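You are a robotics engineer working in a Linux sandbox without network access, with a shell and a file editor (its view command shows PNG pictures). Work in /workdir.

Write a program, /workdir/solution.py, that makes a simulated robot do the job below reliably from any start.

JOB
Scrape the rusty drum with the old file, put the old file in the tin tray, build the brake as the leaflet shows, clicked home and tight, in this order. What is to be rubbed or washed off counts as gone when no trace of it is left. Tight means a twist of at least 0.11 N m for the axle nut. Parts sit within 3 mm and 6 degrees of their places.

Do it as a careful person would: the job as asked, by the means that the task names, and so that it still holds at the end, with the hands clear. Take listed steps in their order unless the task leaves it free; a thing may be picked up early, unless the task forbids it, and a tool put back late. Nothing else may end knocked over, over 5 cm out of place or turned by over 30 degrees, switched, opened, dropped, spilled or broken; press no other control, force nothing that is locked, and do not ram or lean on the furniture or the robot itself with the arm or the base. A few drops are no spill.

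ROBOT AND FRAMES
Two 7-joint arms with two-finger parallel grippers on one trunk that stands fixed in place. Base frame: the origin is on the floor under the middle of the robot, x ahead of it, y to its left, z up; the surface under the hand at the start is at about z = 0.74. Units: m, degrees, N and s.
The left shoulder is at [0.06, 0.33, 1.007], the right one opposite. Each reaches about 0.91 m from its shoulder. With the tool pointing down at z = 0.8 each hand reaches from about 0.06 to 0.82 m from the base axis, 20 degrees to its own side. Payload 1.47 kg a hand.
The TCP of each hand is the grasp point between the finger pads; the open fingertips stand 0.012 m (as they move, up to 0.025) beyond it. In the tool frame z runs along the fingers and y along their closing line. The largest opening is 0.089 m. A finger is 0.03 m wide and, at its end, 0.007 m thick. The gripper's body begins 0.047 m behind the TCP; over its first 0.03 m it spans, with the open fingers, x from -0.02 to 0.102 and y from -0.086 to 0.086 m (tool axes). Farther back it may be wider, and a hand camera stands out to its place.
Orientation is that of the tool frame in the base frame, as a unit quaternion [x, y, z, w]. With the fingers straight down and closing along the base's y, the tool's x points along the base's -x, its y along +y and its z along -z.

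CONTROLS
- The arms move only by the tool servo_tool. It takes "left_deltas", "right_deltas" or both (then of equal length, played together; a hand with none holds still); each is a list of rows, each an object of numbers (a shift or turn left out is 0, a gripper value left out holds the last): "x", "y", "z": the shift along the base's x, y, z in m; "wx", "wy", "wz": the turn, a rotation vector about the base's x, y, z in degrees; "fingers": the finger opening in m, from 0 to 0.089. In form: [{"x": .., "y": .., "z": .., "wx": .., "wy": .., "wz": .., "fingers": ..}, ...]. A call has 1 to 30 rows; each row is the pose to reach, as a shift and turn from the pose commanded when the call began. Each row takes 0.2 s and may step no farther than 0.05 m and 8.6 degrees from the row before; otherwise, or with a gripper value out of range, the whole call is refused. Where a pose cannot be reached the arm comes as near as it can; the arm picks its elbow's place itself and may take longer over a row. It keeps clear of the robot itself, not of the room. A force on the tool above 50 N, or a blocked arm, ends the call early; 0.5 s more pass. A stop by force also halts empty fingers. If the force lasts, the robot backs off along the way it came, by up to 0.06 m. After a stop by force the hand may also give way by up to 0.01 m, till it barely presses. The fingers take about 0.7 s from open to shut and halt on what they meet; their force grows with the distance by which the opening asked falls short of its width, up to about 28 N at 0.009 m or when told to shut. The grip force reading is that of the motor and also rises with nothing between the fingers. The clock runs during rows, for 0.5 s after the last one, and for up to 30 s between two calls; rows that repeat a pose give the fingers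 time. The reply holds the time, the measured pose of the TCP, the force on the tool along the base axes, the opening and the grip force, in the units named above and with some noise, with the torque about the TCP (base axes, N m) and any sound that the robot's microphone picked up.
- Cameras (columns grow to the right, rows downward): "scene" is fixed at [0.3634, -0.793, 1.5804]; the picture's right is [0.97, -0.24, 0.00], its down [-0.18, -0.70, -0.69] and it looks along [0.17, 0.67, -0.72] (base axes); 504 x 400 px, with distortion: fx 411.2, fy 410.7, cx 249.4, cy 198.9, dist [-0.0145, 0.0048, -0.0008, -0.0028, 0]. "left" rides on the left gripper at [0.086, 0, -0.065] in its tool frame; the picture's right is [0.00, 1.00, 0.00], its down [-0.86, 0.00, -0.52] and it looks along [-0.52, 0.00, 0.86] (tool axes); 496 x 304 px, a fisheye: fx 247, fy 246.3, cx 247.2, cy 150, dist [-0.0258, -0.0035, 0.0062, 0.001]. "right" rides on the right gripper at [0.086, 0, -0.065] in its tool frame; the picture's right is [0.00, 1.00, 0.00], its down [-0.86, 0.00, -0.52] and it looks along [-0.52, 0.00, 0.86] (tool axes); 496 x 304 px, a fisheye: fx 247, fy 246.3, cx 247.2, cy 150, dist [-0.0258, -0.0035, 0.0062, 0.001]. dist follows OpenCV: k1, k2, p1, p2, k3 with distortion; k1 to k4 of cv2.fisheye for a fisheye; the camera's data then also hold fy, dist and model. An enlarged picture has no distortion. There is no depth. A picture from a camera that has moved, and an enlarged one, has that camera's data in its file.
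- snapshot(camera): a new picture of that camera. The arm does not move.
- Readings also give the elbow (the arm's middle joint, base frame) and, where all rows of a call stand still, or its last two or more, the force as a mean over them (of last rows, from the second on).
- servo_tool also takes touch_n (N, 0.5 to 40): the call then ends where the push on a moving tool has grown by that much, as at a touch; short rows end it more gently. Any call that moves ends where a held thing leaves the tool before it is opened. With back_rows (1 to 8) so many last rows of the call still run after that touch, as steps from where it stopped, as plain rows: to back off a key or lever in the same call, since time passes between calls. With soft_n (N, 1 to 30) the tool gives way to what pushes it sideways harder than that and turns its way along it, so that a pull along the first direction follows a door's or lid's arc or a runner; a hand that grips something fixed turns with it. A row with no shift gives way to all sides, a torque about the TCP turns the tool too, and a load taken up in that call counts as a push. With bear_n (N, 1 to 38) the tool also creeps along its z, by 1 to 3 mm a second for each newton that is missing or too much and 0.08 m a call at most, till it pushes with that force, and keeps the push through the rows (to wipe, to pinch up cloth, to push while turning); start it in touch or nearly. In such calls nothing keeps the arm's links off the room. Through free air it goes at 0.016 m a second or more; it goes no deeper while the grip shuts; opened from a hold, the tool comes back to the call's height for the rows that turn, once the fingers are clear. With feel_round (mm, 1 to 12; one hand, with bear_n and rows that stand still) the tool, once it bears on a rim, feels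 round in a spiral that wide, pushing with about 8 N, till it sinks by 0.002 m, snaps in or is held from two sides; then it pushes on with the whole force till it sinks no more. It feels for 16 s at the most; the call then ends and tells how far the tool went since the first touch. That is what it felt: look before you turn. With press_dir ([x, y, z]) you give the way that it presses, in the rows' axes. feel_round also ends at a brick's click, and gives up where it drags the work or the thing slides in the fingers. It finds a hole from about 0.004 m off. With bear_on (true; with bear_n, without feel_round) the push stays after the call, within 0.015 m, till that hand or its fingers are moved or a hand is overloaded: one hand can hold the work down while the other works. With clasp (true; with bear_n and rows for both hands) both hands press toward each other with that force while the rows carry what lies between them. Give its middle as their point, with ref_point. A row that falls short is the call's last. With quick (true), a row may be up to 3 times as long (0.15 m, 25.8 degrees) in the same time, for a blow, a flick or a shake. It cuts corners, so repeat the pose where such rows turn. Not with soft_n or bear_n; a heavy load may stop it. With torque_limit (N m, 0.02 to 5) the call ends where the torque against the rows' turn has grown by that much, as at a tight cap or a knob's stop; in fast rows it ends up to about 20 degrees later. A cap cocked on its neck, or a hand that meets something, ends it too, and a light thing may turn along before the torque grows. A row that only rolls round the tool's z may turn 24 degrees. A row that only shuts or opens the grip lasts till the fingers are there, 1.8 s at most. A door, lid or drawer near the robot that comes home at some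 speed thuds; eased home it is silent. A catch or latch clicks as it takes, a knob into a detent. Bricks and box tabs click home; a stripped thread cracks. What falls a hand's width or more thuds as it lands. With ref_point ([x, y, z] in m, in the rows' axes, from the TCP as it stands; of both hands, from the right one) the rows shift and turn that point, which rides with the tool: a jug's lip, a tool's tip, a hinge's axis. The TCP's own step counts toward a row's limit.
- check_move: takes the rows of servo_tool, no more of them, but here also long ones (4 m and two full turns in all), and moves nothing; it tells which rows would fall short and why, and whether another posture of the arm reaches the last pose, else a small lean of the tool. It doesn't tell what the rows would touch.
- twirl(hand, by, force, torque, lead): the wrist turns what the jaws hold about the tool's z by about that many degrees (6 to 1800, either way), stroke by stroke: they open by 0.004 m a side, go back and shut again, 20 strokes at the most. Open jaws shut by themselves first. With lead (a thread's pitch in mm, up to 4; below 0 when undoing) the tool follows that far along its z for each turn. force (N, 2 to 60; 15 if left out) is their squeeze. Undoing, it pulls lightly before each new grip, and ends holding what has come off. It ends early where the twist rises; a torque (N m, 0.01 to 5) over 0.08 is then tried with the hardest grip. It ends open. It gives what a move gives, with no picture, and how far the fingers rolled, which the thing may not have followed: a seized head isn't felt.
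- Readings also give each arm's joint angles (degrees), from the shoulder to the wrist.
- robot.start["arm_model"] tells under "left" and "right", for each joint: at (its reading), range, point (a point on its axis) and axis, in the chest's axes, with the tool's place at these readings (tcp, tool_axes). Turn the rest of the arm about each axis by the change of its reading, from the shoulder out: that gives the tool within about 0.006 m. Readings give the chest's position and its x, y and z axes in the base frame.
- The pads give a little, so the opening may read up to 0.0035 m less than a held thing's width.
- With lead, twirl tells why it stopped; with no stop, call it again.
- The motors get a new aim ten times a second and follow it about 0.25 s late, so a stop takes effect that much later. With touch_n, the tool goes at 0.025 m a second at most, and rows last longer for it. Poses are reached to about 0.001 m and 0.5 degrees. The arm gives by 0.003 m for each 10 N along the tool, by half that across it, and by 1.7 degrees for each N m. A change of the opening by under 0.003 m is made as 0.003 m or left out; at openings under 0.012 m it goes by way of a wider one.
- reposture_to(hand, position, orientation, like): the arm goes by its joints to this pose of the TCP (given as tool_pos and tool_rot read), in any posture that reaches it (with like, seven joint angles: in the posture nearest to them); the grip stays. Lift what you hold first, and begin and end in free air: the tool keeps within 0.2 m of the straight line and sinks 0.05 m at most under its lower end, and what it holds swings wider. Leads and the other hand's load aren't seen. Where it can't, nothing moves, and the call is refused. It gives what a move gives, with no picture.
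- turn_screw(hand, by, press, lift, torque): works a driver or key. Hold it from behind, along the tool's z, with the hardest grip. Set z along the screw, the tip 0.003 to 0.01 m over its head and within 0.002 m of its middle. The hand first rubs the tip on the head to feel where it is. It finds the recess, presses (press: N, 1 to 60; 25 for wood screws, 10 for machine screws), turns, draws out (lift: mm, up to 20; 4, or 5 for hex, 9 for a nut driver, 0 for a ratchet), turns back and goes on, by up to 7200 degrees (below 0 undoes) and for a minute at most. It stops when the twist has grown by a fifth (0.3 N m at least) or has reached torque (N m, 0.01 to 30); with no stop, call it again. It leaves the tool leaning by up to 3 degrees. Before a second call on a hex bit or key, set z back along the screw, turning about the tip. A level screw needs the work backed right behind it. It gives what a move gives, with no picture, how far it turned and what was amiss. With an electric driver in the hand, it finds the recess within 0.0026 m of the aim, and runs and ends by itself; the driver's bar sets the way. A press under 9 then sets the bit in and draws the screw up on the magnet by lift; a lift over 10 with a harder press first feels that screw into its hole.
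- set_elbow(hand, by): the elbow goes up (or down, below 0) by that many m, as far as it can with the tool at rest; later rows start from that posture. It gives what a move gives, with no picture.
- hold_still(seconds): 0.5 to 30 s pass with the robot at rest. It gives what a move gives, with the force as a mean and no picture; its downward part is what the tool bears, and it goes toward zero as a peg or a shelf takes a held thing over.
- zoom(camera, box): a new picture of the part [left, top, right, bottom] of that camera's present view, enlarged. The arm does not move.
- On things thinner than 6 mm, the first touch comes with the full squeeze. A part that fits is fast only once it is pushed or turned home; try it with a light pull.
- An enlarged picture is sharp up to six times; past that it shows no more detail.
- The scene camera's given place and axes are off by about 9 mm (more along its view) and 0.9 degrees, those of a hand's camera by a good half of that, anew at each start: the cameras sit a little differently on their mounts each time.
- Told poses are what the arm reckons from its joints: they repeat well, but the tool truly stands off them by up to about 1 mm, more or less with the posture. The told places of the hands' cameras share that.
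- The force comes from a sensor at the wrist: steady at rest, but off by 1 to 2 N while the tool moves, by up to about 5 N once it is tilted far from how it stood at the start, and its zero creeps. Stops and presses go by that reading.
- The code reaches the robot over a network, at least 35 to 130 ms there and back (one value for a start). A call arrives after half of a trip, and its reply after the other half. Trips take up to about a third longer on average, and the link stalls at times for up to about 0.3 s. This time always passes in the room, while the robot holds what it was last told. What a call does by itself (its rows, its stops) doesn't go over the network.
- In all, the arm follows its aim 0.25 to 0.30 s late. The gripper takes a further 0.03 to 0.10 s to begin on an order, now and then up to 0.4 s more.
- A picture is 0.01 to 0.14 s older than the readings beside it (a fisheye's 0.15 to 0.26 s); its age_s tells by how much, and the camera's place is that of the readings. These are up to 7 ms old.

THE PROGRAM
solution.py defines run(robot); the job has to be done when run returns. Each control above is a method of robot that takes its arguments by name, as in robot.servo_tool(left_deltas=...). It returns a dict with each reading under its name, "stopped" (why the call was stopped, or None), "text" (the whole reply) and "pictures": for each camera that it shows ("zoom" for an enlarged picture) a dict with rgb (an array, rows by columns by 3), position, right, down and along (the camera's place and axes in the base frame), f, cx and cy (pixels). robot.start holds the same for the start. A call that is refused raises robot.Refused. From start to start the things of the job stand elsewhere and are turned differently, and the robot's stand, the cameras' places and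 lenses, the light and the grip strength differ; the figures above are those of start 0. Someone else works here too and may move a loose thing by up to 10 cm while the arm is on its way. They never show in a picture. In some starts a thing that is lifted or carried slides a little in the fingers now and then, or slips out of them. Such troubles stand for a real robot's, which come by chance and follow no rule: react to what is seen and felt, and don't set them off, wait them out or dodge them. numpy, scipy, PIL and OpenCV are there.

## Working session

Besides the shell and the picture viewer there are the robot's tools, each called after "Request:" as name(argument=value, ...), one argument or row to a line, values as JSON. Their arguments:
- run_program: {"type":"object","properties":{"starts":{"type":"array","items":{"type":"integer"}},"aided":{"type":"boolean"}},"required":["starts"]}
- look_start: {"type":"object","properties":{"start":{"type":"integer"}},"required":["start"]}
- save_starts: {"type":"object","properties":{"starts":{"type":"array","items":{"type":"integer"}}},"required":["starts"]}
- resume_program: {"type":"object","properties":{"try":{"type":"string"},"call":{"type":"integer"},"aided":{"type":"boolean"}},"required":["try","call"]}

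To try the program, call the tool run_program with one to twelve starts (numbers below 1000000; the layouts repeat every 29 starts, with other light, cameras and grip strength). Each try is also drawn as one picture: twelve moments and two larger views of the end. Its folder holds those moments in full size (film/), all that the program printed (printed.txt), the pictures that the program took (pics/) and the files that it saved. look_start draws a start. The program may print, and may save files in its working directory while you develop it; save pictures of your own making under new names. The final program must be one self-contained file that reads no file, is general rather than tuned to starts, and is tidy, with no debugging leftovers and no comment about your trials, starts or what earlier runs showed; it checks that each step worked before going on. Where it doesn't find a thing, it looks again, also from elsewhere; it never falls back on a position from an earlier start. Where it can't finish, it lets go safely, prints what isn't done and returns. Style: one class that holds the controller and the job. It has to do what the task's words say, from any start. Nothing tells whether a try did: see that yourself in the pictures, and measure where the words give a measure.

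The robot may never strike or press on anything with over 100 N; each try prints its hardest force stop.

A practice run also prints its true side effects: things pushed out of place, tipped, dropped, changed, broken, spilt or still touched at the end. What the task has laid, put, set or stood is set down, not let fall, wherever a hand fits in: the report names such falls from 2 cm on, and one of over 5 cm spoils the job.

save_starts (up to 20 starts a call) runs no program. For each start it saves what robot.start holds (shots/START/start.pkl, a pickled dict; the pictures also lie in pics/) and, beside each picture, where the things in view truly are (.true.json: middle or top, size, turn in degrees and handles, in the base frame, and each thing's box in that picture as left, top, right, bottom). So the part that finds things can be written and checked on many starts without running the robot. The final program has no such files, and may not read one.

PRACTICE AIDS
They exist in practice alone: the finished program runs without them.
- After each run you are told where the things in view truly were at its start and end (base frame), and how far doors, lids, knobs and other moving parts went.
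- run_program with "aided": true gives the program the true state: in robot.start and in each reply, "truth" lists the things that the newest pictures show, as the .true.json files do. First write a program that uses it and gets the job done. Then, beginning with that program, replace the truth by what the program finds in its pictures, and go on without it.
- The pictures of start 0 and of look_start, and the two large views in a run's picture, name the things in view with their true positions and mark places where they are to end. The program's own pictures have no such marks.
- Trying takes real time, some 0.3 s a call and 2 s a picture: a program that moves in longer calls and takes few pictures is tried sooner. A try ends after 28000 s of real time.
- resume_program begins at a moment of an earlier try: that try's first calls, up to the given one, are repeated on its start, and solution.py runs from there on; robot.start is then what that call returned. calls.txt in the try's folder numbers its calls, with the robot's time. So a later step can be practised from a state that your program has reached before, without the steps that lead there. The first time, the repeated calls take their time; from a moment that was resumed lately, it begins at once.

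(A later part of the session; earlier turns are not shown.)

```bash
cd /workdir && cat src/00_head.py src/10_geom.py src/50_robot.py
```

```text
"""Scrape the rusty drum, put the file in the tin tray and build the drum brake.

Lengths are in mm and angles in degrees; a pose is a 4 x 4 matrix.
"""

from contextlib import suppress
from functools import cache
from itertools import islice

import cv2
import numpy as np
from scipy.ndimage import median_filter
from scipy.optimize import least_squares
from scipy.spatial import KDTree
from scipy.spatial.transform import Rotation


# ---------------------------------------------------------------- geometry

X, Y, Z = np.eye(3)


def unit(v):
    v = np.asarray(v, float)
    return v / np.maximum(np.linalg.norm(v, axis=-1, keepdims=True), 1e-12)


def norm(v):
    return np.linalg.norm(v, axis=-1)


def compass(degrees):
    """Level unit vectors with these headings."""
    a = np.radians(degrees)
    return np.stack([np.cos(a), np.sin(a), 0 * a], -1)


def heading(v):
    return np.degrees(np.arctan2(v[..., 1], v[..., 0]))


def angle(a, b):
    return np.degrees(np.arccos(np.clip((unit(a) * unit(b)).sum(-1), -1, 1)))


def wrap(degrees, period=360):
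    return (degrees + period / 2) % period - period / 2


def shift(*xyz):
    """Pose (4 x 4, mm) that only shifts."""
    pose = np.eye(4)
    pose[:3, 3] = np.hstack(xyz)
    return pose


def turn(rotvec, about=(0, 0, 0)):
    """Pose that turns by a rotation vector (degrees) about a point."""
    pose = np.eye(4)
    pose[:3, :3] = cv2.Rodrigues(np.radians(np.asarray(rotvec, float)))[0]
    pose[:3, 3] = about - pose[:3, :3] @ about
    return pose


def frame(z, x=X, origin=(0, 0, 0)):
    """Pose with this z axis and its x axis as near to x as it can be."""
    z = unit(z)
    y = np.cross(z, x)
    y = unit(y if norm(y) > 1e-6 else np.cross(z, np.roll(x, 1)))
    pose = shift(origin)
    pose[:3, :3] = np.stack([np.cross(y, z), y, z], 1)
    return pose


def placed(pose, origin):
    """The same orientation at another place."""
    return shift(origin - pose[:3, 3]) @ pose


def inv(pose):
    back = np.eye(4)
    back[:3, :3] = pose[:3, :3].T
    back[:3, 3] = -pose[:3, 3] @ pose[:3, :3]
    return back


def apply(pose, points):
    return np.asarray(points, float) @ pose[:3, :3].T + pose[:3, 3]


def twist(a, b):
    """Rotation vector (degrees, base axes) that takes pose a to pose b."""
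    return Rotation.from_matrix(b[:3, :3] @ a[:3, :3].T).as_rotvec(degrees=True)


def nudged(pose, step):
    """Pose shifted by step[:3] and turned by step[3:], both in its own axes."""
    return pose @ shift(step[:3]) @ turn(step[3:6])


def grid(*axes):
    return np.stack(np.meshgrid(*axes, indexing="ij"), -1).reshape(-1, len(axes)).astype(float)


def spaced(low, high, step):
    return np.linspace(low, high, max(2, int(np.ceil((high - low) / step)) + 1))


def downward(yaw, pitch=0, roll=0):
    """Fingers down, camera toward yaw; pitch tips the fingers toward the camera's side."""
    return turn(yaw * Z) @ turn(-pitch * Y) @ turn((180 + roll) * X)


class Trouble(Exception):
    """A step did not work."""


class Surprise(Trouble):
    """Things are not as they were thought to be."""


class BrakeJob:
    """Controller for both arms, and the job."""

    def __init__(self, robot):
        self.robot, self.state = robot, robot.start
        chest = frame(self.state["chest axes"][2], self.state["chest axes"][0],
                      1000 * np.array(self.state["chest position"]))
        self.arm = {hand: make_arm(robot.start["arm_model"][hand], chest) for hand in ("left", "right")}
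        self.lens = {hand: robot.start["pictures"][hand] for hand in self.arm}
        self.mount = dict.fromkeys(self.arm, MOUNT)
        self.load = dict.fromkeys(self.arm)
        self.shapes = make_shapes()
        self.grasps = cache(lambda kind: make_grasps(kind, self.shapes[kind]))
        self.bias = {hand: np.zeros(3) for hand in self.arm}
        self.aim = {hand: self.tool(hand) for hand in self.arm}
        self.things, self.plate, self.board, self.table = [], None, None, 740.0
        self.clicks, self.rusty = 0, list(SECTORS)

    # ------------------------------------------------------------ readings

    def tool(self, hand):
        pose = shift(1000 * np.array(self.state[hand + "_tool_pos"]) + self.bias[hand])
        pose[:3, :3] = Rotation.from_quat(self.state[hand + "_tool_rot"]).as_matrix()
        return pose

    def width(self, hand):
        return 1000 * self.state[hand + "_grip_width"]

    def force(self, hand):
        return np.array(self.state[hand + "_contact_force"])

    def joints(self, hand):
        return np.array(self.state[hand + "_joint angles"])

    def call(self, control, **arguments):
        """Runs a control that gives readings; tells why it stopped, if it did."""
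        self.state = getattr(self.robot, control)(**arguments)
        stopped, sounds = self.state["stopped"], self.state["text"].partition("heard:")[2].partition("\n")[0]
        self.clicks += "snap" in sounds or "click" in sounds
        if stopped and "left the tool" in stopped:
            raise Surprise("a thing slipped out of the fingers")
        return stopped

    def rest(self, seconds=0.5):
        self.call("hold_still", seconds=seconds)

    # ------------------------------------------------------------ moving

    def follow(self, paths, opening=None, **options):
        """Plays a list of poses for each hand in paths, going on from the poses last aimed at."""
        length = max(map(len, paths.values()))
        for first in range(0, length, 30):
            rows = {}
            for hand, path in paths.items():
                aim, rows[hand + "_deltas"] = self.aim[hand], []
                for pose in path[first:first + 30]:
                    row = dict(zip(("x", "y", "z", "wx", "wy", "wz"),
                                   np.r_[(pose - aim)[:3, 3] / 1000, twist(aim, pose)].tolist()))
                    rows[hand + "_deltas"].append(row if opening is None else dict(row, fingers=opening / 1000))
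                    self.aim[hand] = pose
            stopped = self.call("servo_tool", **rows, **options)
            if stopped or "bear_n" in options:
                self.aim.update({hand: self.tool(hand) for hand in paths})
            if stopped:
                return stopped
        return None

    def move(self, hand, goal, step=45, opening=None, **options):
        """Straight move of a free hand, measured from where it truly stands."""
        self.aim[hand] = self.tool(hand)
        return self.follow({hand: between(self.aim[hand], goal, step) + [goal]}, opening, **options)

    def align(self, hand, goal, step=30):
        """Straight move that is repeated till the hand stands exactly."""
        for _ in range(3):
            if self.move(hand, goal, step, **({"touch_n": 12} if step < 10 else {})):
                raise Surprise("the hand met something on its way")
            if norm((self.tool(hand) - goal)[:3, 3]) < 0.3 and norm(twist(self.tool(hand), goal)) < 0.3:
                return

    def rise(self, hand, height, step=20):
        return self.follow({hand: between(self.aim[hand], lifted(self.aim[hand], height), step)})

    def fingers(self, hand, opening):
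        return self.follow({hand: [self.aim[hand]]}, opening)

    def sink(self, hand):
        """The way to aim so as to push straight down: it leans toward the shoulder, since the arm gives away from it."""
        return unit(0.23 * unit((self.arm[hand]["shoulder"] - self.tool(hand)[:3, 3]) * [1, 1, 0]) - Z)

    def press(self, hand, force, seconds=1.6, **options):
        """Pushes down with this force."""
        return self.follow({hand: [self.aim[hand]] * round(seconds / 0.2)}, bear_n=force,
                           press_dir=self.sink(hand).tolist(), **options)

    def unload(self, hand, free):
        """Gives way till the hand feels what it felt in free air."""
        for _ in range(3):
            if norm(push := self.force(hand) - free) < 2:
                return
            self.follow({hand: [shift(push * [0.12, 0.12, 0] - 0.33 * push[2] * self.sink(hand)) @ self.aim[hand]] * 3})

    def ground(self, points):
        """Height of the table, or of the parts board, under each point."""
        height = np.full(points.shape[:-1], self.table)
        if self.board is not None:
            height[(np.abs(apply(inv(self.board), points)[..., :2]) < BOARD[:2] / 2).all(-1)] += BOARD[2]
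        return height

    def obstacles(self, *but):
        """Surface points of all that is known to stand about."""
        for hand, thing in self.load.items():
            if thing is not None:
                thing["pose"] = self.tool(hand) @ thing["held"]
        return np.vstack([apply(thing["pose"], self.shapes[thing["kind"]]["skin"]) for thing in self.things
                          if not any(thing is other for other in but)])

    def surroundings(self, hand):
        """All that this hand and its load have to keep clear of."""
        other = OTHER[hand]
        return np.vstack([self.obstacles(self.load[hand]), apply(self.tool(other), hand_frame(round(self.width(other))))])

    def room(self, tool, boxes, points, limit=16, grace=0):
        """Free distance round boxes that ride with the tool."""
        corners = apply(tool, corners_of(boxes))
        points = points[points[:, 2] > corners[:, 2].min() - limit]
        return min((corners[:, 2] - self.ground(corners)).min() + grace,
                   box_distance(boxes, apply(inv(tool), points), limit))

    def above(self, tool, boxes):
        """Height of the boxes' lowest corner over the table."""
        return apply(tool, corners_of(boxes))[:, 2].min() - self.table

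    def burden(self, hand):
        """The hand's load as boxes."""
        thing = self.load[hand]
        if thing is None:
            return np.zeros((0, 2, 3))
        skin = apply(thing["held"], self.shapes[thing["kind"]]["skin"])
        slices = np.array_split(skin[np.argsort(skin[:, np.ptp(skin, axis=0).argmax()])], 6)
        return np.array([[piece.min(0), piece.max(0)] for piece in slices])

    def bulk(self, hand):
        """The hand and its load as boxes."""
        return np.concatenate([hand_boxes(round(self.width(hand))), self.burden(hand)])

    def easiest(self, hand, paths, costs, boxes, points, margin=1.2):
        """Those of the paths (rows of tool poses) that are free and in reach, as (cost, index), the easiest first."""
        arm, paths = self.arm[hand], np.array(paths)
        costs = costs + strain(arm, paths).max(1)
        costs[(np.abs(np.diff(wrist_turn(arm, paths))) > 150).any(1)] = np.inf
        for i in np.argsort(costs)[:np.isfinite(costs).sum()]:
            if all(self.room(tool, boxes, points, margin + 1) > margin for tool in paths[i]) \
                    and all(posture(arm, tool) is not None for tool in paths[i]):
                yield costs[i], i

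    def choose(self, what, *arguments):
        """Index of the easiest path."""
        for _, index in self.easiest(*arguments):
            return index
        raise Trouble("there is no way to " + what)

    def raised(self, hand, pose, level, free):
        """A pose at least this high, with a free way to the given one, and its joint angles."""
        rise, inward = max(level - pose[2, 3], 0), unit((self.arm[hand]["shoulder"] - pose[:3, 3]) * [1, 1, 0])
        back = pose[:3, 2] * [1, 1, 0] * rise / min(pose[2, 2], -0.5)
        for aside in (0 * X, 25 * inward, back, 50 * inward, 90 * inward, -50 * inward, -100 * inward)[:7 if rise else 1]:
            above = shift(aside + rise * Z) @ pose
            if (joints := posture(self.arm[hand], above, 6)) is not None and free(between(pose, above, 8)):
                return above, joints
        return None, None

    def travel(self, hand, goal, detour=True):
        """Takes the hand to the goal: straight up, by its joints through free air, and straight down."""
        arm, start, boxes, points = self.arm[hand], self.tool(hand), self.bulk(hand), self.surroundings(hand)
        tight = min(self.room(pose, boxes, points) for pose in (start, goal))
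        tight -= max(1, tight / 3)

        def free(poses, margin=tight, headroom=0):
            return all(self.room(pose, boxes, points, MARGIN + 1) > margin and self.above(pose, boxes) > headroom
                       for pose in poses)

        if norm(twist(start, goal)) < 12 and norm((goal - start)[:2, 3]) < 15 and free(between(start, goal, 8, 3)):
            return self.align(hand, goal, 45)
        for level in self.table + np.array([0, 100, 140, 180, 215, 250, 290, 340, 390, 440]):
            up, begin = (start, self.joints(hand)) if start[2, 3] >= level else self.raised(hand, start, level, free)
            down, end = self.raised(hand, goal, level, free)
            if up is None or down is None:
                continue
            steps = np.linspace(begin, end, 3 + int(np.abs(end - begin) @ [4, 4, 2, 3, 2, 2, 1] / 6))
            if not free((forward(arm, joints)[0] for joints in steps), MARGIN, HEADROOM - 5):
                continue
            if up is not start and self.move(hand, up):
                raise Surprise("the hand was stopped as it rose")
            try:
                stopped = self.call("reposture_to", hand=hand, position=((down[:3, 3] - self.bias[hand]) / 1000).tolist(),
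                                    orientation=Rotation.from_matrix(down[:3, :3]).as_quat().tolist(),
                                    like=end.tolist())
            except self.robot.Refused:
                start = self.tool(hand)
                continue
            self.aim[hand] = self.tool(hand)
            if stopped or (level > goal[2, 3] and self.move(hand, goal, 30)):
                raise Surprise("the hand was stopped on its way")
            return None
        if not detour:
            raise Trouble("there is no free way for the " + hand + " hand")
        self.park(hand)
        return self.travel(hand, goal, False)

    def park(self, hand):
        side = np.sign(self.arm[hand]["shoulder"][1])
        home = placed(downward(20 * side), self.arm[hand]["shoulder"] + (280, 150 * side, 60))
        if norm((self.tool(hand) - home)[:3, 3]) > 20:
            self.travel(hand, home, False)

    # ------------------------------------------------------------ looking

    def picture(self, hand, centre, radius):
        """An enlarged view, from where the hand stands, of the ball with this centre and radius."""
        self.rest()
        lens, tool = self.lens[hand], self.tool(hand)
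        ray = apply(inv(tool @ self.mount[hand]), centre)
        middle = np.radians(angle(ray, Z)) * lens["f"] * unit(ray[:2]) + (lens["cx"], lens["cy"])
        half = np.clip(lens["f"] * np.arctan(radius / norm(ray)), 30, 140)
        middle = np.clip(middle, half, np.array(lens["rgb"].shape[1::-1]) - half)
        shot = self.robot.zoom(camera=hand, box=np.r_[middle - half, middle + half].tolist())["pictures"]["zoom"]
        return dict(rgb=shot["rgb"], pose=tool @ self.mount[hand], f=shot["f"], c=np.array([shot["cx"], shot["cy"]]),
                    tool=tool, fingers=hand_boxes(round(self.width(hand)))[:8], hand=hand)

    def viewpoints(self, hand, centre, distance, radius, count, apart):
        """Hand poses from which the camera sees a place from sides that lie so many degrees apart."""
        arm, points, boxes = self.arm[hand], self.surroundings(hand), self.bulk(hand)
        spot = MOUNT[:3, 3] + distance * turn(-np.clip(55 * radius / distance, 17, 30) * Y)[:3, 2]
        outward = heading(centre - arm["shoulder"])
        tools = np.array([placed(downward(outward + yaw, pitch, roll), centre) @ shift(-spot) for yaw, pitch, roll
                          in grid(np.arange(-135, 136, 45), (-12, 2, 17, 32, 47, 60), (-22, 0, 22))])
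        eyes = unit(tools[:, :3] @ MOUNT[:, 3] - centre)
        cost = 0.5 * strain(arm, tools) + (angle(eyes, Z) / (0.8 * apart)) ** 2
        aside = points[(points[:, 2] > centre[2] + 25) & (norm(points - centre) < distance)] - centre
        cost += [30 * (radius < 90 and (norm(np.cross(aside, eye)) < 14).any()) for eye in eyes]
        chosen, last = [], self.tool(hand)
        while len(chosen) < count:
            order = cost + np.array([norm(twist(last, tool)) for tool in tools]) / 250
            for i in np.argsort(order)[:np.isfinite(order).sum()]:
                if self.above(tools[i], boxes) > HEADROOM and self.room(tools[i], boxes, points, MARGIN + 4) > MARGIN + 3 \
                        and posture(arm, tools[i]) is not None:
                    break
                cost[i] = np.inf
            else:
                break
            chosen.append(last := tools[i])
            cost += 12 * np.maximum(1 - angle(eyes, eyes[i]) / apart, 0) ** 2
        return chosen

    def views(self, centre, radius, count=2, apart=48, hand=None):
        """Views of the ball with this centre and radius, by the given hand or else by the nearer one."""
        hand = hand or min(self.arm, key=lambda side: norm(self.arm[side]["shoulder"] - centre) + 60 * (side == "right"))
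        self.park(OTHER[hand])
        if radius > 90 and self.load[hand] is None and self.width(hand) < WIDE - 3:
            self.fingers(hand, WIDE)
        found, distance = [], np.interp(radius, (70, 115, 250), (165, 250, 440))
        distance = max(distance, 2 * self.burden(hand)[..., 2].max(initial=0))
        for farther in (1, 1.3, 1.6, 2):
            if len(tools := self.viewpoints(hand, centre, farther * distance, radius, count, apart)) == count:
                break
        for tool in tools:
            self.travel(hand, tool)
            found.append(self.picture(hand, centre, radius))
        return found

    def screened(self, views, thing):
        """The views, each knowing which other things may hide this one."""
        centre, radius = self.ball(thing)
        screens = [(self.shapes[other["kind"]], other["pose"]) for other in self.things
                   if other["kind"] != "board" and not any(other is one for one in (thing, *self.load.values()))
                   and norm(self.ball(other)[0] - centre) < self.ball(other)[1] + radius + 30]
        loads = {hand: self.burden(hand)[:0 if load is thing else None] for hand, load in self.load.items()}
        return [dict(view, screens=screens, fingers=np.concatenate([view["fingers"], loads[view["hand"]]])) for view in views]

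    def ball(self, thing):
        """Centre and radius of a ball round the thing."""
        shape = self.shapes[thing["kind"]]
        return apply(thing["pose"], shape["middle"]), shape["size"]

    def glance(self, hand, thing, limits, axes=np.eye(4), span=3, swing=0):
        """One look at a thing from where the hand stands: its pose and support, which is None if too little shows.

        It is sought within the span, and within the swing about the y axis of the axes;
        limits tell how far off it is likely to be along and about these axes.
        """
        shape, pose, (centre, radius) = self.shapes[thing["kind"]], thing["pose"], self.ball(thing)
        (view,) = self.screened([self.picture(hand, centre, min(radius, 100) + 9 + span)], thing)
        shown = showing(shape, pose, view)
        if len(shown) < 20:
            return pose, None
        shifts = grid(*(spaced(-span, span, 1) if limit > 0.45 else [0] for limit in limits[:3])) @ axes[:3, :3].T
        poses = [turn(a * axes[:3, 1], axes[:3, 3]) @ pose for a in np.unique(spaced(-swing, swing, 100 / radius))]
        start = search(shape, poses, shifts, [view], 1, 1, shown)[0]
        axes = placed(axes, centre)
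        step = settle(lambda s: [(view, carried(nudged(axes, s) @ inv(axes) @ pose, shown))],
                      np.r_[apply(inv(axes) @ start, shape["middle"]), twist(pose, start) @ axes[:3, :3]], limits,
                      (2, 1.3, 0.9, 0.6, 0.35, 0.2))
        pose = nudged(axes, step) @ inv(axes) @ pose
        return pose, support(view, carried(pose, shown)).mean()
```

```bash
cd /workdir && cat src/58_grasping.py src/60_handling.py src/70_brake.py
```

```text
    # ------------------------------------------------------------ choosing grasps

    def options(self, hand, kind, pose, points, spare):
        """For a part at this pose: each grasp's least cost, and a function that works a grasp out."""
        arm, grasps = self.arm[hand], self.grasps(kind)
        tools = (pose @ grasps["spins"])[None] @ grasps["tool"][:, None]
        points = points[norm(points - pose[:3, 3]) < 330]
        wide = opened(grasps["width"], spare)
        boxes = hand_boxes(wide)
        corners = corners_of(boxes).T + (fingertip(grasps["width"]) - fingertip(wide)) * Z[:, None]
        tips = (tools[..., :3, :3] @ corners[:, :8] + tools[..., :3, 3:]).swapaxes(-1, -2)
        gaps = np.minimum((tips[..., 2] - self.ground(tips)).min(-1),
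                          (tools[..., 2, :3] @ corners).min(-1) + tools[..., 2, 3] - self.table)
        costs = np.where((gaps > 0.3) & (angle(tools[..., :3, 2], -Z) < 66),
                         strain(arm, tools) + np.maximum(1.3 - gaps, 0), np.inf)

        @cache
        def work_out(index):
            best = np.inf, None
            for spin in np.argsort(costs[index]):
                tool, cost = tools[index, spin], costs[index, spin]
                if cost >= best[0]:
                    break
                room = self.room(tool, boxes, points, 4, 3)
                cost += 0.12 * max(4 - room, 0) ** 2
                if room > 0.8 and cost < best[0] and np.isfinite(strain(arm, lifted(tool, 25))) \
                        and all(self.room(lifted(tool, h), boxes, points, 1) > 0.8 for h in (0.6, 8, 20, 40)) \
                        and posture(arm, tool) is not None:
                    best = cost, tool
            return best

        return costs.min(1), work_out

    def cheapest(self, kind, *ends, patience=600):
        """The grasp that suits all these options best: cost, grip and a tool pose for each."""
        own = self.grasps(kind)["cost"]
        least, best = own + sum(bound for bound, _ in ends), (np.inf, None, None)
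        for index in np.argsort(least)[:patience]:
            if least[index] >= best[0] - 0.05:
                break
            cost, tools = own[index], []
            for _, work_out in ends:
                if cost < best[0]:
                    more, tool = work_out(index)
                    cost, tools = cost + more, tools + [tool]
            if cost < best[0]:
                best = cost, self.grasps(kind)["tool"][index], tools
        return best

    # ------------------------------------------------------------ handling parts
    # A grip is the tool's pose in a thing's axes; a load's "held" is its pose in the tool's axes.

    def span(self, thing):
        """Lowest and highest level of a thing."""
        heights = apply(thing["pose"], self.shapes[thing["kind"]]["skin"])[:, 2]
        return heights.min(), heights.max()

    def holds(self, hand):
        grasps = self.grasps(self.load[hand]["kind"])
        return grasps["least"] - 5.5 < self.width(hand) < grasps["width"] + 2.5

    def check_hold(self, hand):
        if not self.holds(hand):
            raise Surprise("the " + self.load[hand]["kind"] + " is not held")

    def reach(self, hand, tool):
        """Goes the last bit to a grasp, minding touches, and backs off if the fingers meet something early."""
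        start = self.tool(hand)
        self.move(hand, tool, touch_n=4)
        if norm((self.tool(hand) - tool)[:3, 3]) > 3.5:
            self.move(hand, start)
            raise Surprise("the fingers met something")

    def close_on(self, hand, thing, grip, tool):
        """Shuts the fingers on a thing that was planned to be taken with this grip and tool pose."""
        self.fingers(hand, 0)
        thing["held"] = shift(apply(inv(self.tool(hand)), tool[:3, 3]) * [1, 0, 1]) @ inv(grip)
        self.load[hand] = thing

    def let_go(self, hand, spare=5):
        thing, self.load[hand] = self.load[hand], None
        thing["pose"] = self.tool(hand) @ thing["held"]
        self.fingers(hand, opened(self.grasps(thing["kind"])["width"], spare))

    def pick(self, hand, thing, grip, tool):
        """Takes a thing with this grip; a last look from just above corrects the tool pose."""
        width = self.grasps(thing["kind"])["width"]
        height = max(18, self.span(thing)[1] + 8 - apply(tool, corners_of(hand_boxes(width)[:1]))[:, 2].min())
        self.park(OTHER[hand])
        self.fingers(hand, opened(width))
        self.travel(hand, lifted(tool, height))
        pose, borne = self.glance(hand, thing, (2, 2, 0.3, 0.01, 0.01, 2))
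        if borne is not None and borne < 0.5:
            self.forget(thing)
            raise Surprise("the " + thing["kind"] + " is not where it was")
        tool, thing["pose"] = placed(tool, apply(pose @ inv(thing["pose"]), tool[:3, 3])), pose
        self.align(hand, lifted(tool, height))
        self.reach(hand, tool)
        self.close_on(hand, thing, grip, tool)
        self.rise(hand, 30)
        self.check_hold(hand)

    def check_load(self, hand):
        """Looks how the load truly sits between the fingers; it may have slid or swung."""
        thing = self.load[hand]
        for span, swing, limits in (3, 0, (1.5, 0.4, 1, 0.5, 4, 0.5)), (12, 20, (8, 0.4, 8, 0.5, 15, 0.5)):
            self.check_hold(hand)
            thing["pose"] = self.tool(hand) @ thing["held"]
            pose, borne = self.glance(hand, thing, limits, self.tool(hand), span, swing)
            if borne is None:
                return
            if borne > 0.5:
                thing["held"] = inv(self.tool(hand)) @ pose
                return

    def set_down(self, hand, release, rest):
        """Lets the load go at this pose, or where it first touches, and looks how it came to rest."""
        thing = self.load[hand]
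        self.travel(hand, lifted(release @ inv(thing["held"]), 25))
        self.check_load(hand)
        self.move(hand, lifted(release @ inv(thing["held"]), 8))
        self.move(hand, lifted(release @ inv(thing["held"]), -4), touch_n=2)
        self.let_go(hand, 9)
        self.rise(hand, 45)
        thing.update(pose=rest, doubtful=False)
        if not self.examine(thing, 12):
            self.forget(thing)
            raise Surprise("the " + thing["kind"] + " did not stay where it was put")

    def stages(self, thing, *hands):
        """Ways to set a part down within reach of these hands: cost, pose at which it is let go, pose in which it comes to rest."""
        tilt, kind = angle(thing["pose"][:3, 2], Z), thing["kind"]
        ways = [(0, 0, 0)]
        if kind == "spring":
            ways = [(12, max(tilt, 90), max(tilt, 90))]
        elif tilt > 45 and kind not in LONG:
            ways = [(0, 0, 0), (0.6, 20, 0), (0.6, -20, 0), (7, 90, 90), (7.5, 105, 90), (12, tilt, tilt)]
            ways += [(1.5, 40, 0), (1.5, -40, 0)] * (kind in ("bearing", "retainer", "nut"))
        spots = self.plate[:3, 3] + grid(np.arange(-230, 151, 10), np.arange(-60, 481, 10), [0])
        spots[:, 2] = self.ground(spots)
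        spots = spots[norm((spots - self.plate[:3, 3])[:, :2]) > 150]
        shoulders, others = [self.arm[hand]["shoulder"] for hand in hands], KDTree(self.obstacles(thing)[::2, :2])
        awkward = np.max([((norm((spots - shoulder)[:, :2]) - 510) / 90) ** 2 for shoulder in shoulders], 0)
        inward = heading(shoulders[0] - spots.mean(0))
        for cost, release, rest in ways:
            for yaw in range(0, 360, 45) if kind in LONG else (0, 60, -60):
                poses = [turn((inward + yaw) * Z) @ turn(a * Y) for a in (release, rest)]
                skins = [apply(pose, self.shapes[kind]["skin"]) for pose in poses]
                bases = [np.r_[skin[:, :2].mean(0), skin[:, 2].min()] for skin in skins]
                footprint = np.unique(np.round((skins[1] - bases[1])[:, :2] / 8), axis=0) * 8
                free = others.query(spots[:, None, :2] + footprint, distance_upper_bound=60)[0].min(1).clip(1, 60)
                rating = np.where(free > 11, awkward + 60 / free, np.inf)
                if np.isfinite(rating.min()):
                    yield (cost + 0.3 * rating.min(),
                           *(shift(spots[rating.argmin()] - base) @ pose for base, pose in zip(bases, poses)))

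    def put_aside(self, hand):
        """Sets the load down on a free spot."""
        thing = self.load[hand]
        grasps, points = self.grasps(thing["kind"]), self.obstacles(thing)
        ways = [(cost, release @ spin, rest) for cost, release, rest in self.stages(thing, hand) for spin in grasps["spins"]]
        paths = [[lifted(release @ inv(thing["held"]), height) for height in (3, 30)] for _, release, _ in ways]
        best = self.choose("set the " + thing["kind"] + " down", hand, paths, np.array([way[0] for way in ways]),
                           hand_boxes(opened(grasps["width"])), points)
        self.set_down(hand, *ways[best][1:])

    def put_finger(self, thing, point, lean, way=np.zeros(3)):
        """Sets shut fingertips on a point of a thing, so that they can go on along the way.

        Gives the hand, the force that it felt in free air and the height from which it came.
        """
        points, options = self.obstacles(thing), []
        for hand, arm in self.arm.items():
            outward, angles = heading(point - arm["shoulder"]), grid(np.arange(-lean, lean + 1, 7), np.arange(-150, 151, 15))
            tools = np.array([placed(turn(tilt * compass(outward - 90)) @ downward(outward + yaw), point)
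                              @ shift(0, 0, -fingertip(0)) for tilt, yaw in angles])
            paths = [[lifted(tool, 30), tool, shift(way) @ tool] for tool in tools]
            options += [(cost, hand, tools[i]) for cost, i in islice(self.easiest(
                hand, paths, np.abs(angles[:, 0]) / 4 + 10 * np.abs(tools[:, 2, 0]), hand_boxes(0), points), 1)]
        if not options:
            raise Trouble("the " + thing["kind"] + " cannot be reached")
        _, hand, tool = min(options, key=lambda option: option[0])
        height = max(10, (points[norm((points - point)[:, :2]) < 12, 2] - point[2]).max(initial=0) + 5)
        self.park(OTHER[hand])
        self.fingers(hand, 0)
        self.travel(hand, lifted(tool, height))
        self.align(hand, lifted(tool, height))
        free = self.force(hand)
        self.move(hand, lifted(tool, -3), touch_n=3)
        return hand, free, height

    def slide(self, thing):
        """Draws a part that cannot be grasped to where it has more room and is easier to reach."""
        skin, (centre, _) = apply(thing["pose"], self.shapes[thing["kind"]]["skin"]), self.ball(thing)
        point = skin[np.argmax(skin[:, 2] - norm((skin - centre)[:, :2]) / 3)]
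        points = self.obstacles(thing)
        others = KDTree(points[points[:, 2] < point[2] + 60, :2])

        def rating(way):
            gaps = [others.query(skin[::3, :2] + k * way[:2])[0].min() for k in np.linspace(0, 1, 12)]
            stretch = min(abs(norm((centre + way - arm["shoulder"])[:2]) - 490) for arm in self.arm.values())
            inside = apply(inv(self.plate), centre + way)[0] > BENCH[0, 0] + 50
            return (stretch / 130) ** 2 + 60 / (gaps[-1] + 1) + 30 * (min(gaps) < min(gaps[0] - 1, 4)) + 90 * (not inside)

        way = min((length * compass(bearing) for length, bearing in grid((25, 50, 80), np.arange(0, 360, 15))), key=rating)
        hand, free, _ = self.put_finger(thing, point, 49, way)
        self.press(hand, 4, 0.8)
        self.follow({hand: between(self.aim[hand], shift(way) @ self.aim[hand], 4)}, bear_n=4, press_dir=[0, 0, -1])
        self.unload(hand, free)
        self.rise(hand, 45)
        thing["pose"] = shift(way) @ thing["pose"]
        if not self.examine(thing, 14):
            self.forget(thing)
            raise Surprise("the " + thing["kind"] + " is not where it was drawn")

    def meeting(self, grips):
        """Where in the air a part is best passed between hands that hold it with these grips."""
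        left, right = grips["left"][:3, 2], grips["right"][:3, 2]
        across = unit(right - left) if norm(right - left) > 0.1 else grips["left"][:3, 0]
        own = inv(frame(across, left + right + 0.01 * grips["left"][:3, 0]))
        poses = np.array([shift(x, y, self.table + 230) @ turn(yaw * Z) @ turn(tilt * Y) @ frame(Y, -Z) @ own
                          for x, y, yaw, tilt in grid(self.plate[0, 3] + [-170, -130], (-60, 0, 60), (-40, -20, 0, 20, 40),
                                                      np.arange(-180, 180, 20))])
        cost = sum(strain(self.arm[hand], poses @ grip) for hand, grip in grips.items())
        for i in np.argsort(cost)[:12]:
            if np.isfinite(cost[i]) and all(posture(self.arm[hand], drawn_back(poses[i] @ grip, back)) is not None
                                            for hand, grip in grips.items() for back in (0, 130)):
                return cost[i], poses[i]
        return np.inf, None

    def ranked(self, kind, end, count=60):
        """The best grasps under these options, as (cost, grip, tool pose)."""
        grasps, (bound, work_out), found = self.grasps(kind), end, []
        for index in np.argsort(grasps["cost"] + bound)[:min(6 * count, np.isfinite(bound).sum())]:
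            cost, tool = work_out(index)
            if tool is not None:
                found.append((cost + grasps["cost"][index], grasps["tool"][index], tool))
        return sorted(found, key=lambda option: option[0])[:count]

    def passing(self, kind, giver, gives, takes):
        """The cheapest pair of ranked grasps that lets the giver pass a part to the other hand, and where."""
        wide, best = opened(self.grasps(kind)["width"]), (np.inf, None, None, None)
        for give, take in sorted(((g, t) for g in gives for t in takes), key=lambda pair: pair[0][0] + pair[1][0]):
            cost = give[0] + take[0]
            if cost + 2.5 > best[0]:
                break
            if all(hands_apart(drawn_back(give[1], one), wide, drawn_back(take[1], other), wide) > 4
                   for one, other in ((0, 0), (0, 20), (20, 0), (0, 50), (50, 0))):
                more, pose = self.meeting({giver: give[1], OTHER[giver]: take[1]})
                if cost + more < best[0]:
                    best = cost + more, give, take, pose
        return best

    def hand_over(self, giver, grip, pose):
        """Passes the giver's load, held at this pose, to the other hand, which takes it with this grip."""
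        taker, thing, tool = OTHER[giver], self.load[giver], pose @ grip
        wide = opened(self.grasps(thing["kind"])["width"])
        self.travel(giver, pose @ inv(thing["held"]))
        self.check_load(giver)
        self.align(giver, pose @ inv(thing["held"]))
        self.fingers(taker, wide)
        self.travel(taker, drawn_back(tool, 130))
        self.check_hold(giver)
        self.align(taker, drawn_back(tool, 40))
        self.reach(taker, tool)
        self.load[giver] = None
        self.close_on(taker, thing, grip, tool)
        self.fingers(giver, wide)
        self.follow({giver: between(self.aim[giver], drawn_back(self.aim[giver], 110), 20)})
        self.park(giver)
        self.check_hold(taker)

    def plans(self, thing, goal):
        """Ways to get a part to its goal: cost, the first hand, its grip and tool pose, and what comes then."""
        kind, points, best = thing["kind"], self.obstacles(thing), np.inf
        takes = {hand: self.options(hand, kind, thing["pose"], points, 9) for hand in self.arm}
        puts = {hand: self.options(hand, kind, goal, points, 5) for hand in self.arm}
        for bound, _ in puts.values():
            bound[~self.grasps(kind)["final"]] = np.inf
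        hands = [hand for hand in self.arm if np.isfinite(takes[hand][0]).any()]
        last = min(self.arm, key=lambda hand: puts[hand][0].min() + 2 * (hand not in hands))
        for hand in hands if not thing.get("doubtful") else ():
            cost, grip, tools = self.cheapest(kind, takes[hand], puts[hand])
            if grip is not None:
                best = min(best, cost)
                yield cost, hand, grip, tools[0], dict(place=tools[1] @ inv(grip))
        for extra, release, rest, hand in sorted(((*stage, hand) for hand in hands for stage in self.stages(thing, hand, last)),
                                                 key=lambda stage: stage[0]):
            if extra + 3.5 > best:
                break
            cost, grip, tools = self.cheapest(kind, takes[hand], self.options(hand, kind, release, points, 5))
            if grip is not None and 0.3 * cost + extra + 3 < best:
                after = min(self.cheapest(kind, self.options(then, kind, rest, points, 9), puts[then])[0] for then in self.arm)
                best = min(best, cost := 0.3 * cost + extra + 1.5 + min(after, 25))
                yield cost, hand, grip, tools[0], dict(release=tools[1] @ inv(grip), rest=rest)
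        for hand in hands if best > 9 else ():
            cost, give, take, pose = self.passing(kind, hand, self.ranked(kind, takes[hand]), self.ranked(kind, puts[OTHER[hand]]))
            if pose is not None:
                yield cost + 2, hand, *give[1:], dict(meeting=pose, grip=take[1], place=take[2] @ inv(take[1]))

    def fetch(self, kind, goal):
        """Gets a loose part into a hand with a grip that suits the goal; gives the hand and the part's pose there."""
        for _ in range(7):
            loose = [thing for thing in self.all(kind) if not thing.get("fixed")]
            astray = [thing for thing in loose if norm((self.ball(thing)[0] - goal[:3, 3])[:2]) < 170
                      and self.span(thing)[1] > self.plate[2, 3]]
            plans = [(thing, *plan) for thing in astray or loose for plan in self.plans(thing, goal)]
            if not plans:
                self.slide((astray or loose)[0])
                continue
            thing, _, hand, grip, tool, then = min(plans, key=lambda plan: plan[1])
            self.pick(hand, thing, grip, tool)
            if "release" in then:
                self.set_down(hand, **then)
                continue
            if "meeting" in then:
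                self.hand_over(hand, then["grip"], then["meeting"])
                hand = OTHER[hand]
            return hand, then["place"]
        raise Trouble("the " + kind + " could not be taken the right way")
    # ------------------------------------------------------------ building the brake

    def seat(self, hand, goal, height):
        """Brings the load down onto its place from this height, presses it and lets go."""
        thing = self.load[hand]
        self.travel(hand, lifted(goal @ inv(thing["held"]), height + 8))
        self.check_load(hand)
        tool = goal @ inv(thing["held"])
        self.align(hand, lifted(tool, height))
        self.rest()
        free, enough = self.force(hand), 3 if thing["kind"] in SNAPS else 1.8

        def short():
            return (self.tool(hand) - tool)[2, 3]

        self.move(hand, lifted(tool, -3), touch_n=3)
        self.press(hand, 6)
        for radius in (2, 3.5):
            if short() > enough:
                self.press(hand, 10, 0.4, feel_round=radius)
        if short() > enough:
            self.unload(hand, free)
            self.rise(hand, height + 10 - short())
            return False
        if thing["kind"] in SNAPS:
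            self.press(hand, 14)
        self.unload(hand, free)
        self.let_go(hand)
        self.rise(hand, max(height, 30) + 10)
        return True

    def screw(self, hand, goal, height):
        """Sets the nut on the thread and turns it till it is tight."""
        thing = self.load[hand]
        self.travel(hand, lifted(goal @ inv(thing["held"]), height + 8))
        self.check_load(hand)
        tool = goal @ inv(thing["held"])
        self.align(hand, lifted(tool, height))
        self.rest()
        self.move(hand, tool, touch_n=3)
        self.press(hand, 5)
        self.load[hand] = None
        for _ in range(6):
            tight = "torque" in (self.call("twirl", hand=hand, by=900, force=15, torque=TIGHT, lead=THREAD) or "")
            if tight or (self.tool(hand) - tool)[2, 3] < -3:
                break
        print('   nut', tight, (self.tool(hand) - tool)[:3, 3])
        self.aim[hand] = self.tool(hand)
        self.rise(hand, 40)
        return True

    def poke(self, thing, point):
        """Pushes on a part with the fingertips, harder and harder; tells whether it snapped."""
        clicks = self.clicks
        hand, free, height = self.put_finger(thing, point, 21)
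        for force in (8, 20, 30):
            if self.clicks == clicks:
                self.press(hand, force)
        if self.clicks == clicks:
            self.follow({hand: [shift(depth * self.sink(hand)) @ self.aim[hand] for depth in range(1, 7)]}, touch_n=10)
            self.rest()
        self.unload(hand, free)
        self.rise(hand, height + 10)
        return self.clicks > clicks

    def mount_part(self, kind, place, height):
        """Fetches a part, seats it and makes sure that it is home."""
        hand, goal = self.fetch(kind, self.plate @ place)
        thing, clicks = self.load[hand], self.clicks
        if not any((self.screw if kind == "nut" else self.seat)(hand, goal, height) for _ in range(2)):
            raise Surprise("the " + kind + " does not go in")
        thing["pose"] = goal
        pose, borne = self.glance(hand, thing, (1, 1, 1, 1, 1, 1))
        home = borne is None or borne > 0.45 and norm(apply(pose, self.shapes[kind]["middle"]) - self.ball(thing)[0]) < 3.5
        if kind in SNAPS:
            home = self.clicks > clicks or home and self.poke(thing, np.r_[goal[:2, 3], self.span(thing)[1] + 1.4])
        if not home:
            thing["doubtful"] = True
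            if not self.examine(thing, 15):
                self.forget(thing)
            raise Surprise("the " + kind + " is not home")
        thing["fixed"] = True

    def recover(self):
        """Empties the hands after a surprise, but for the file, and looks at everything anew."""
        self.rest(1)
        for hand, thing in self.load.items():
            self.aim[hand] = self.tool(hand)
            if thing is not None and not self.holds(hand):
                self.load[hand] = None
                self.forget(thing)
            if self.load[hand] is None:
                self.fingers(hand, opened(self.width(hand)))
            if self.above(self.aim[hand], self.bulk(hand)) < 120:
                self.rise(hand, 50)
        for hand, thing in self.load.items():
            if thing is not None and (hand, thing["kind"]) != ("right", "file"):
                self.park(OTHER[hand])
                self.put_aside(hand)
        self.survey()

    def attempt(self, step, *arguments):
        """Does a step, and after a surprise does it again."""
        for _ in range(5):
            try:
                return step(*arguments)
            except Surprise as surprise:
                print("Looking again:", surprise)
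                self.recover()
        raise Trouble("it went wrong too often")
```

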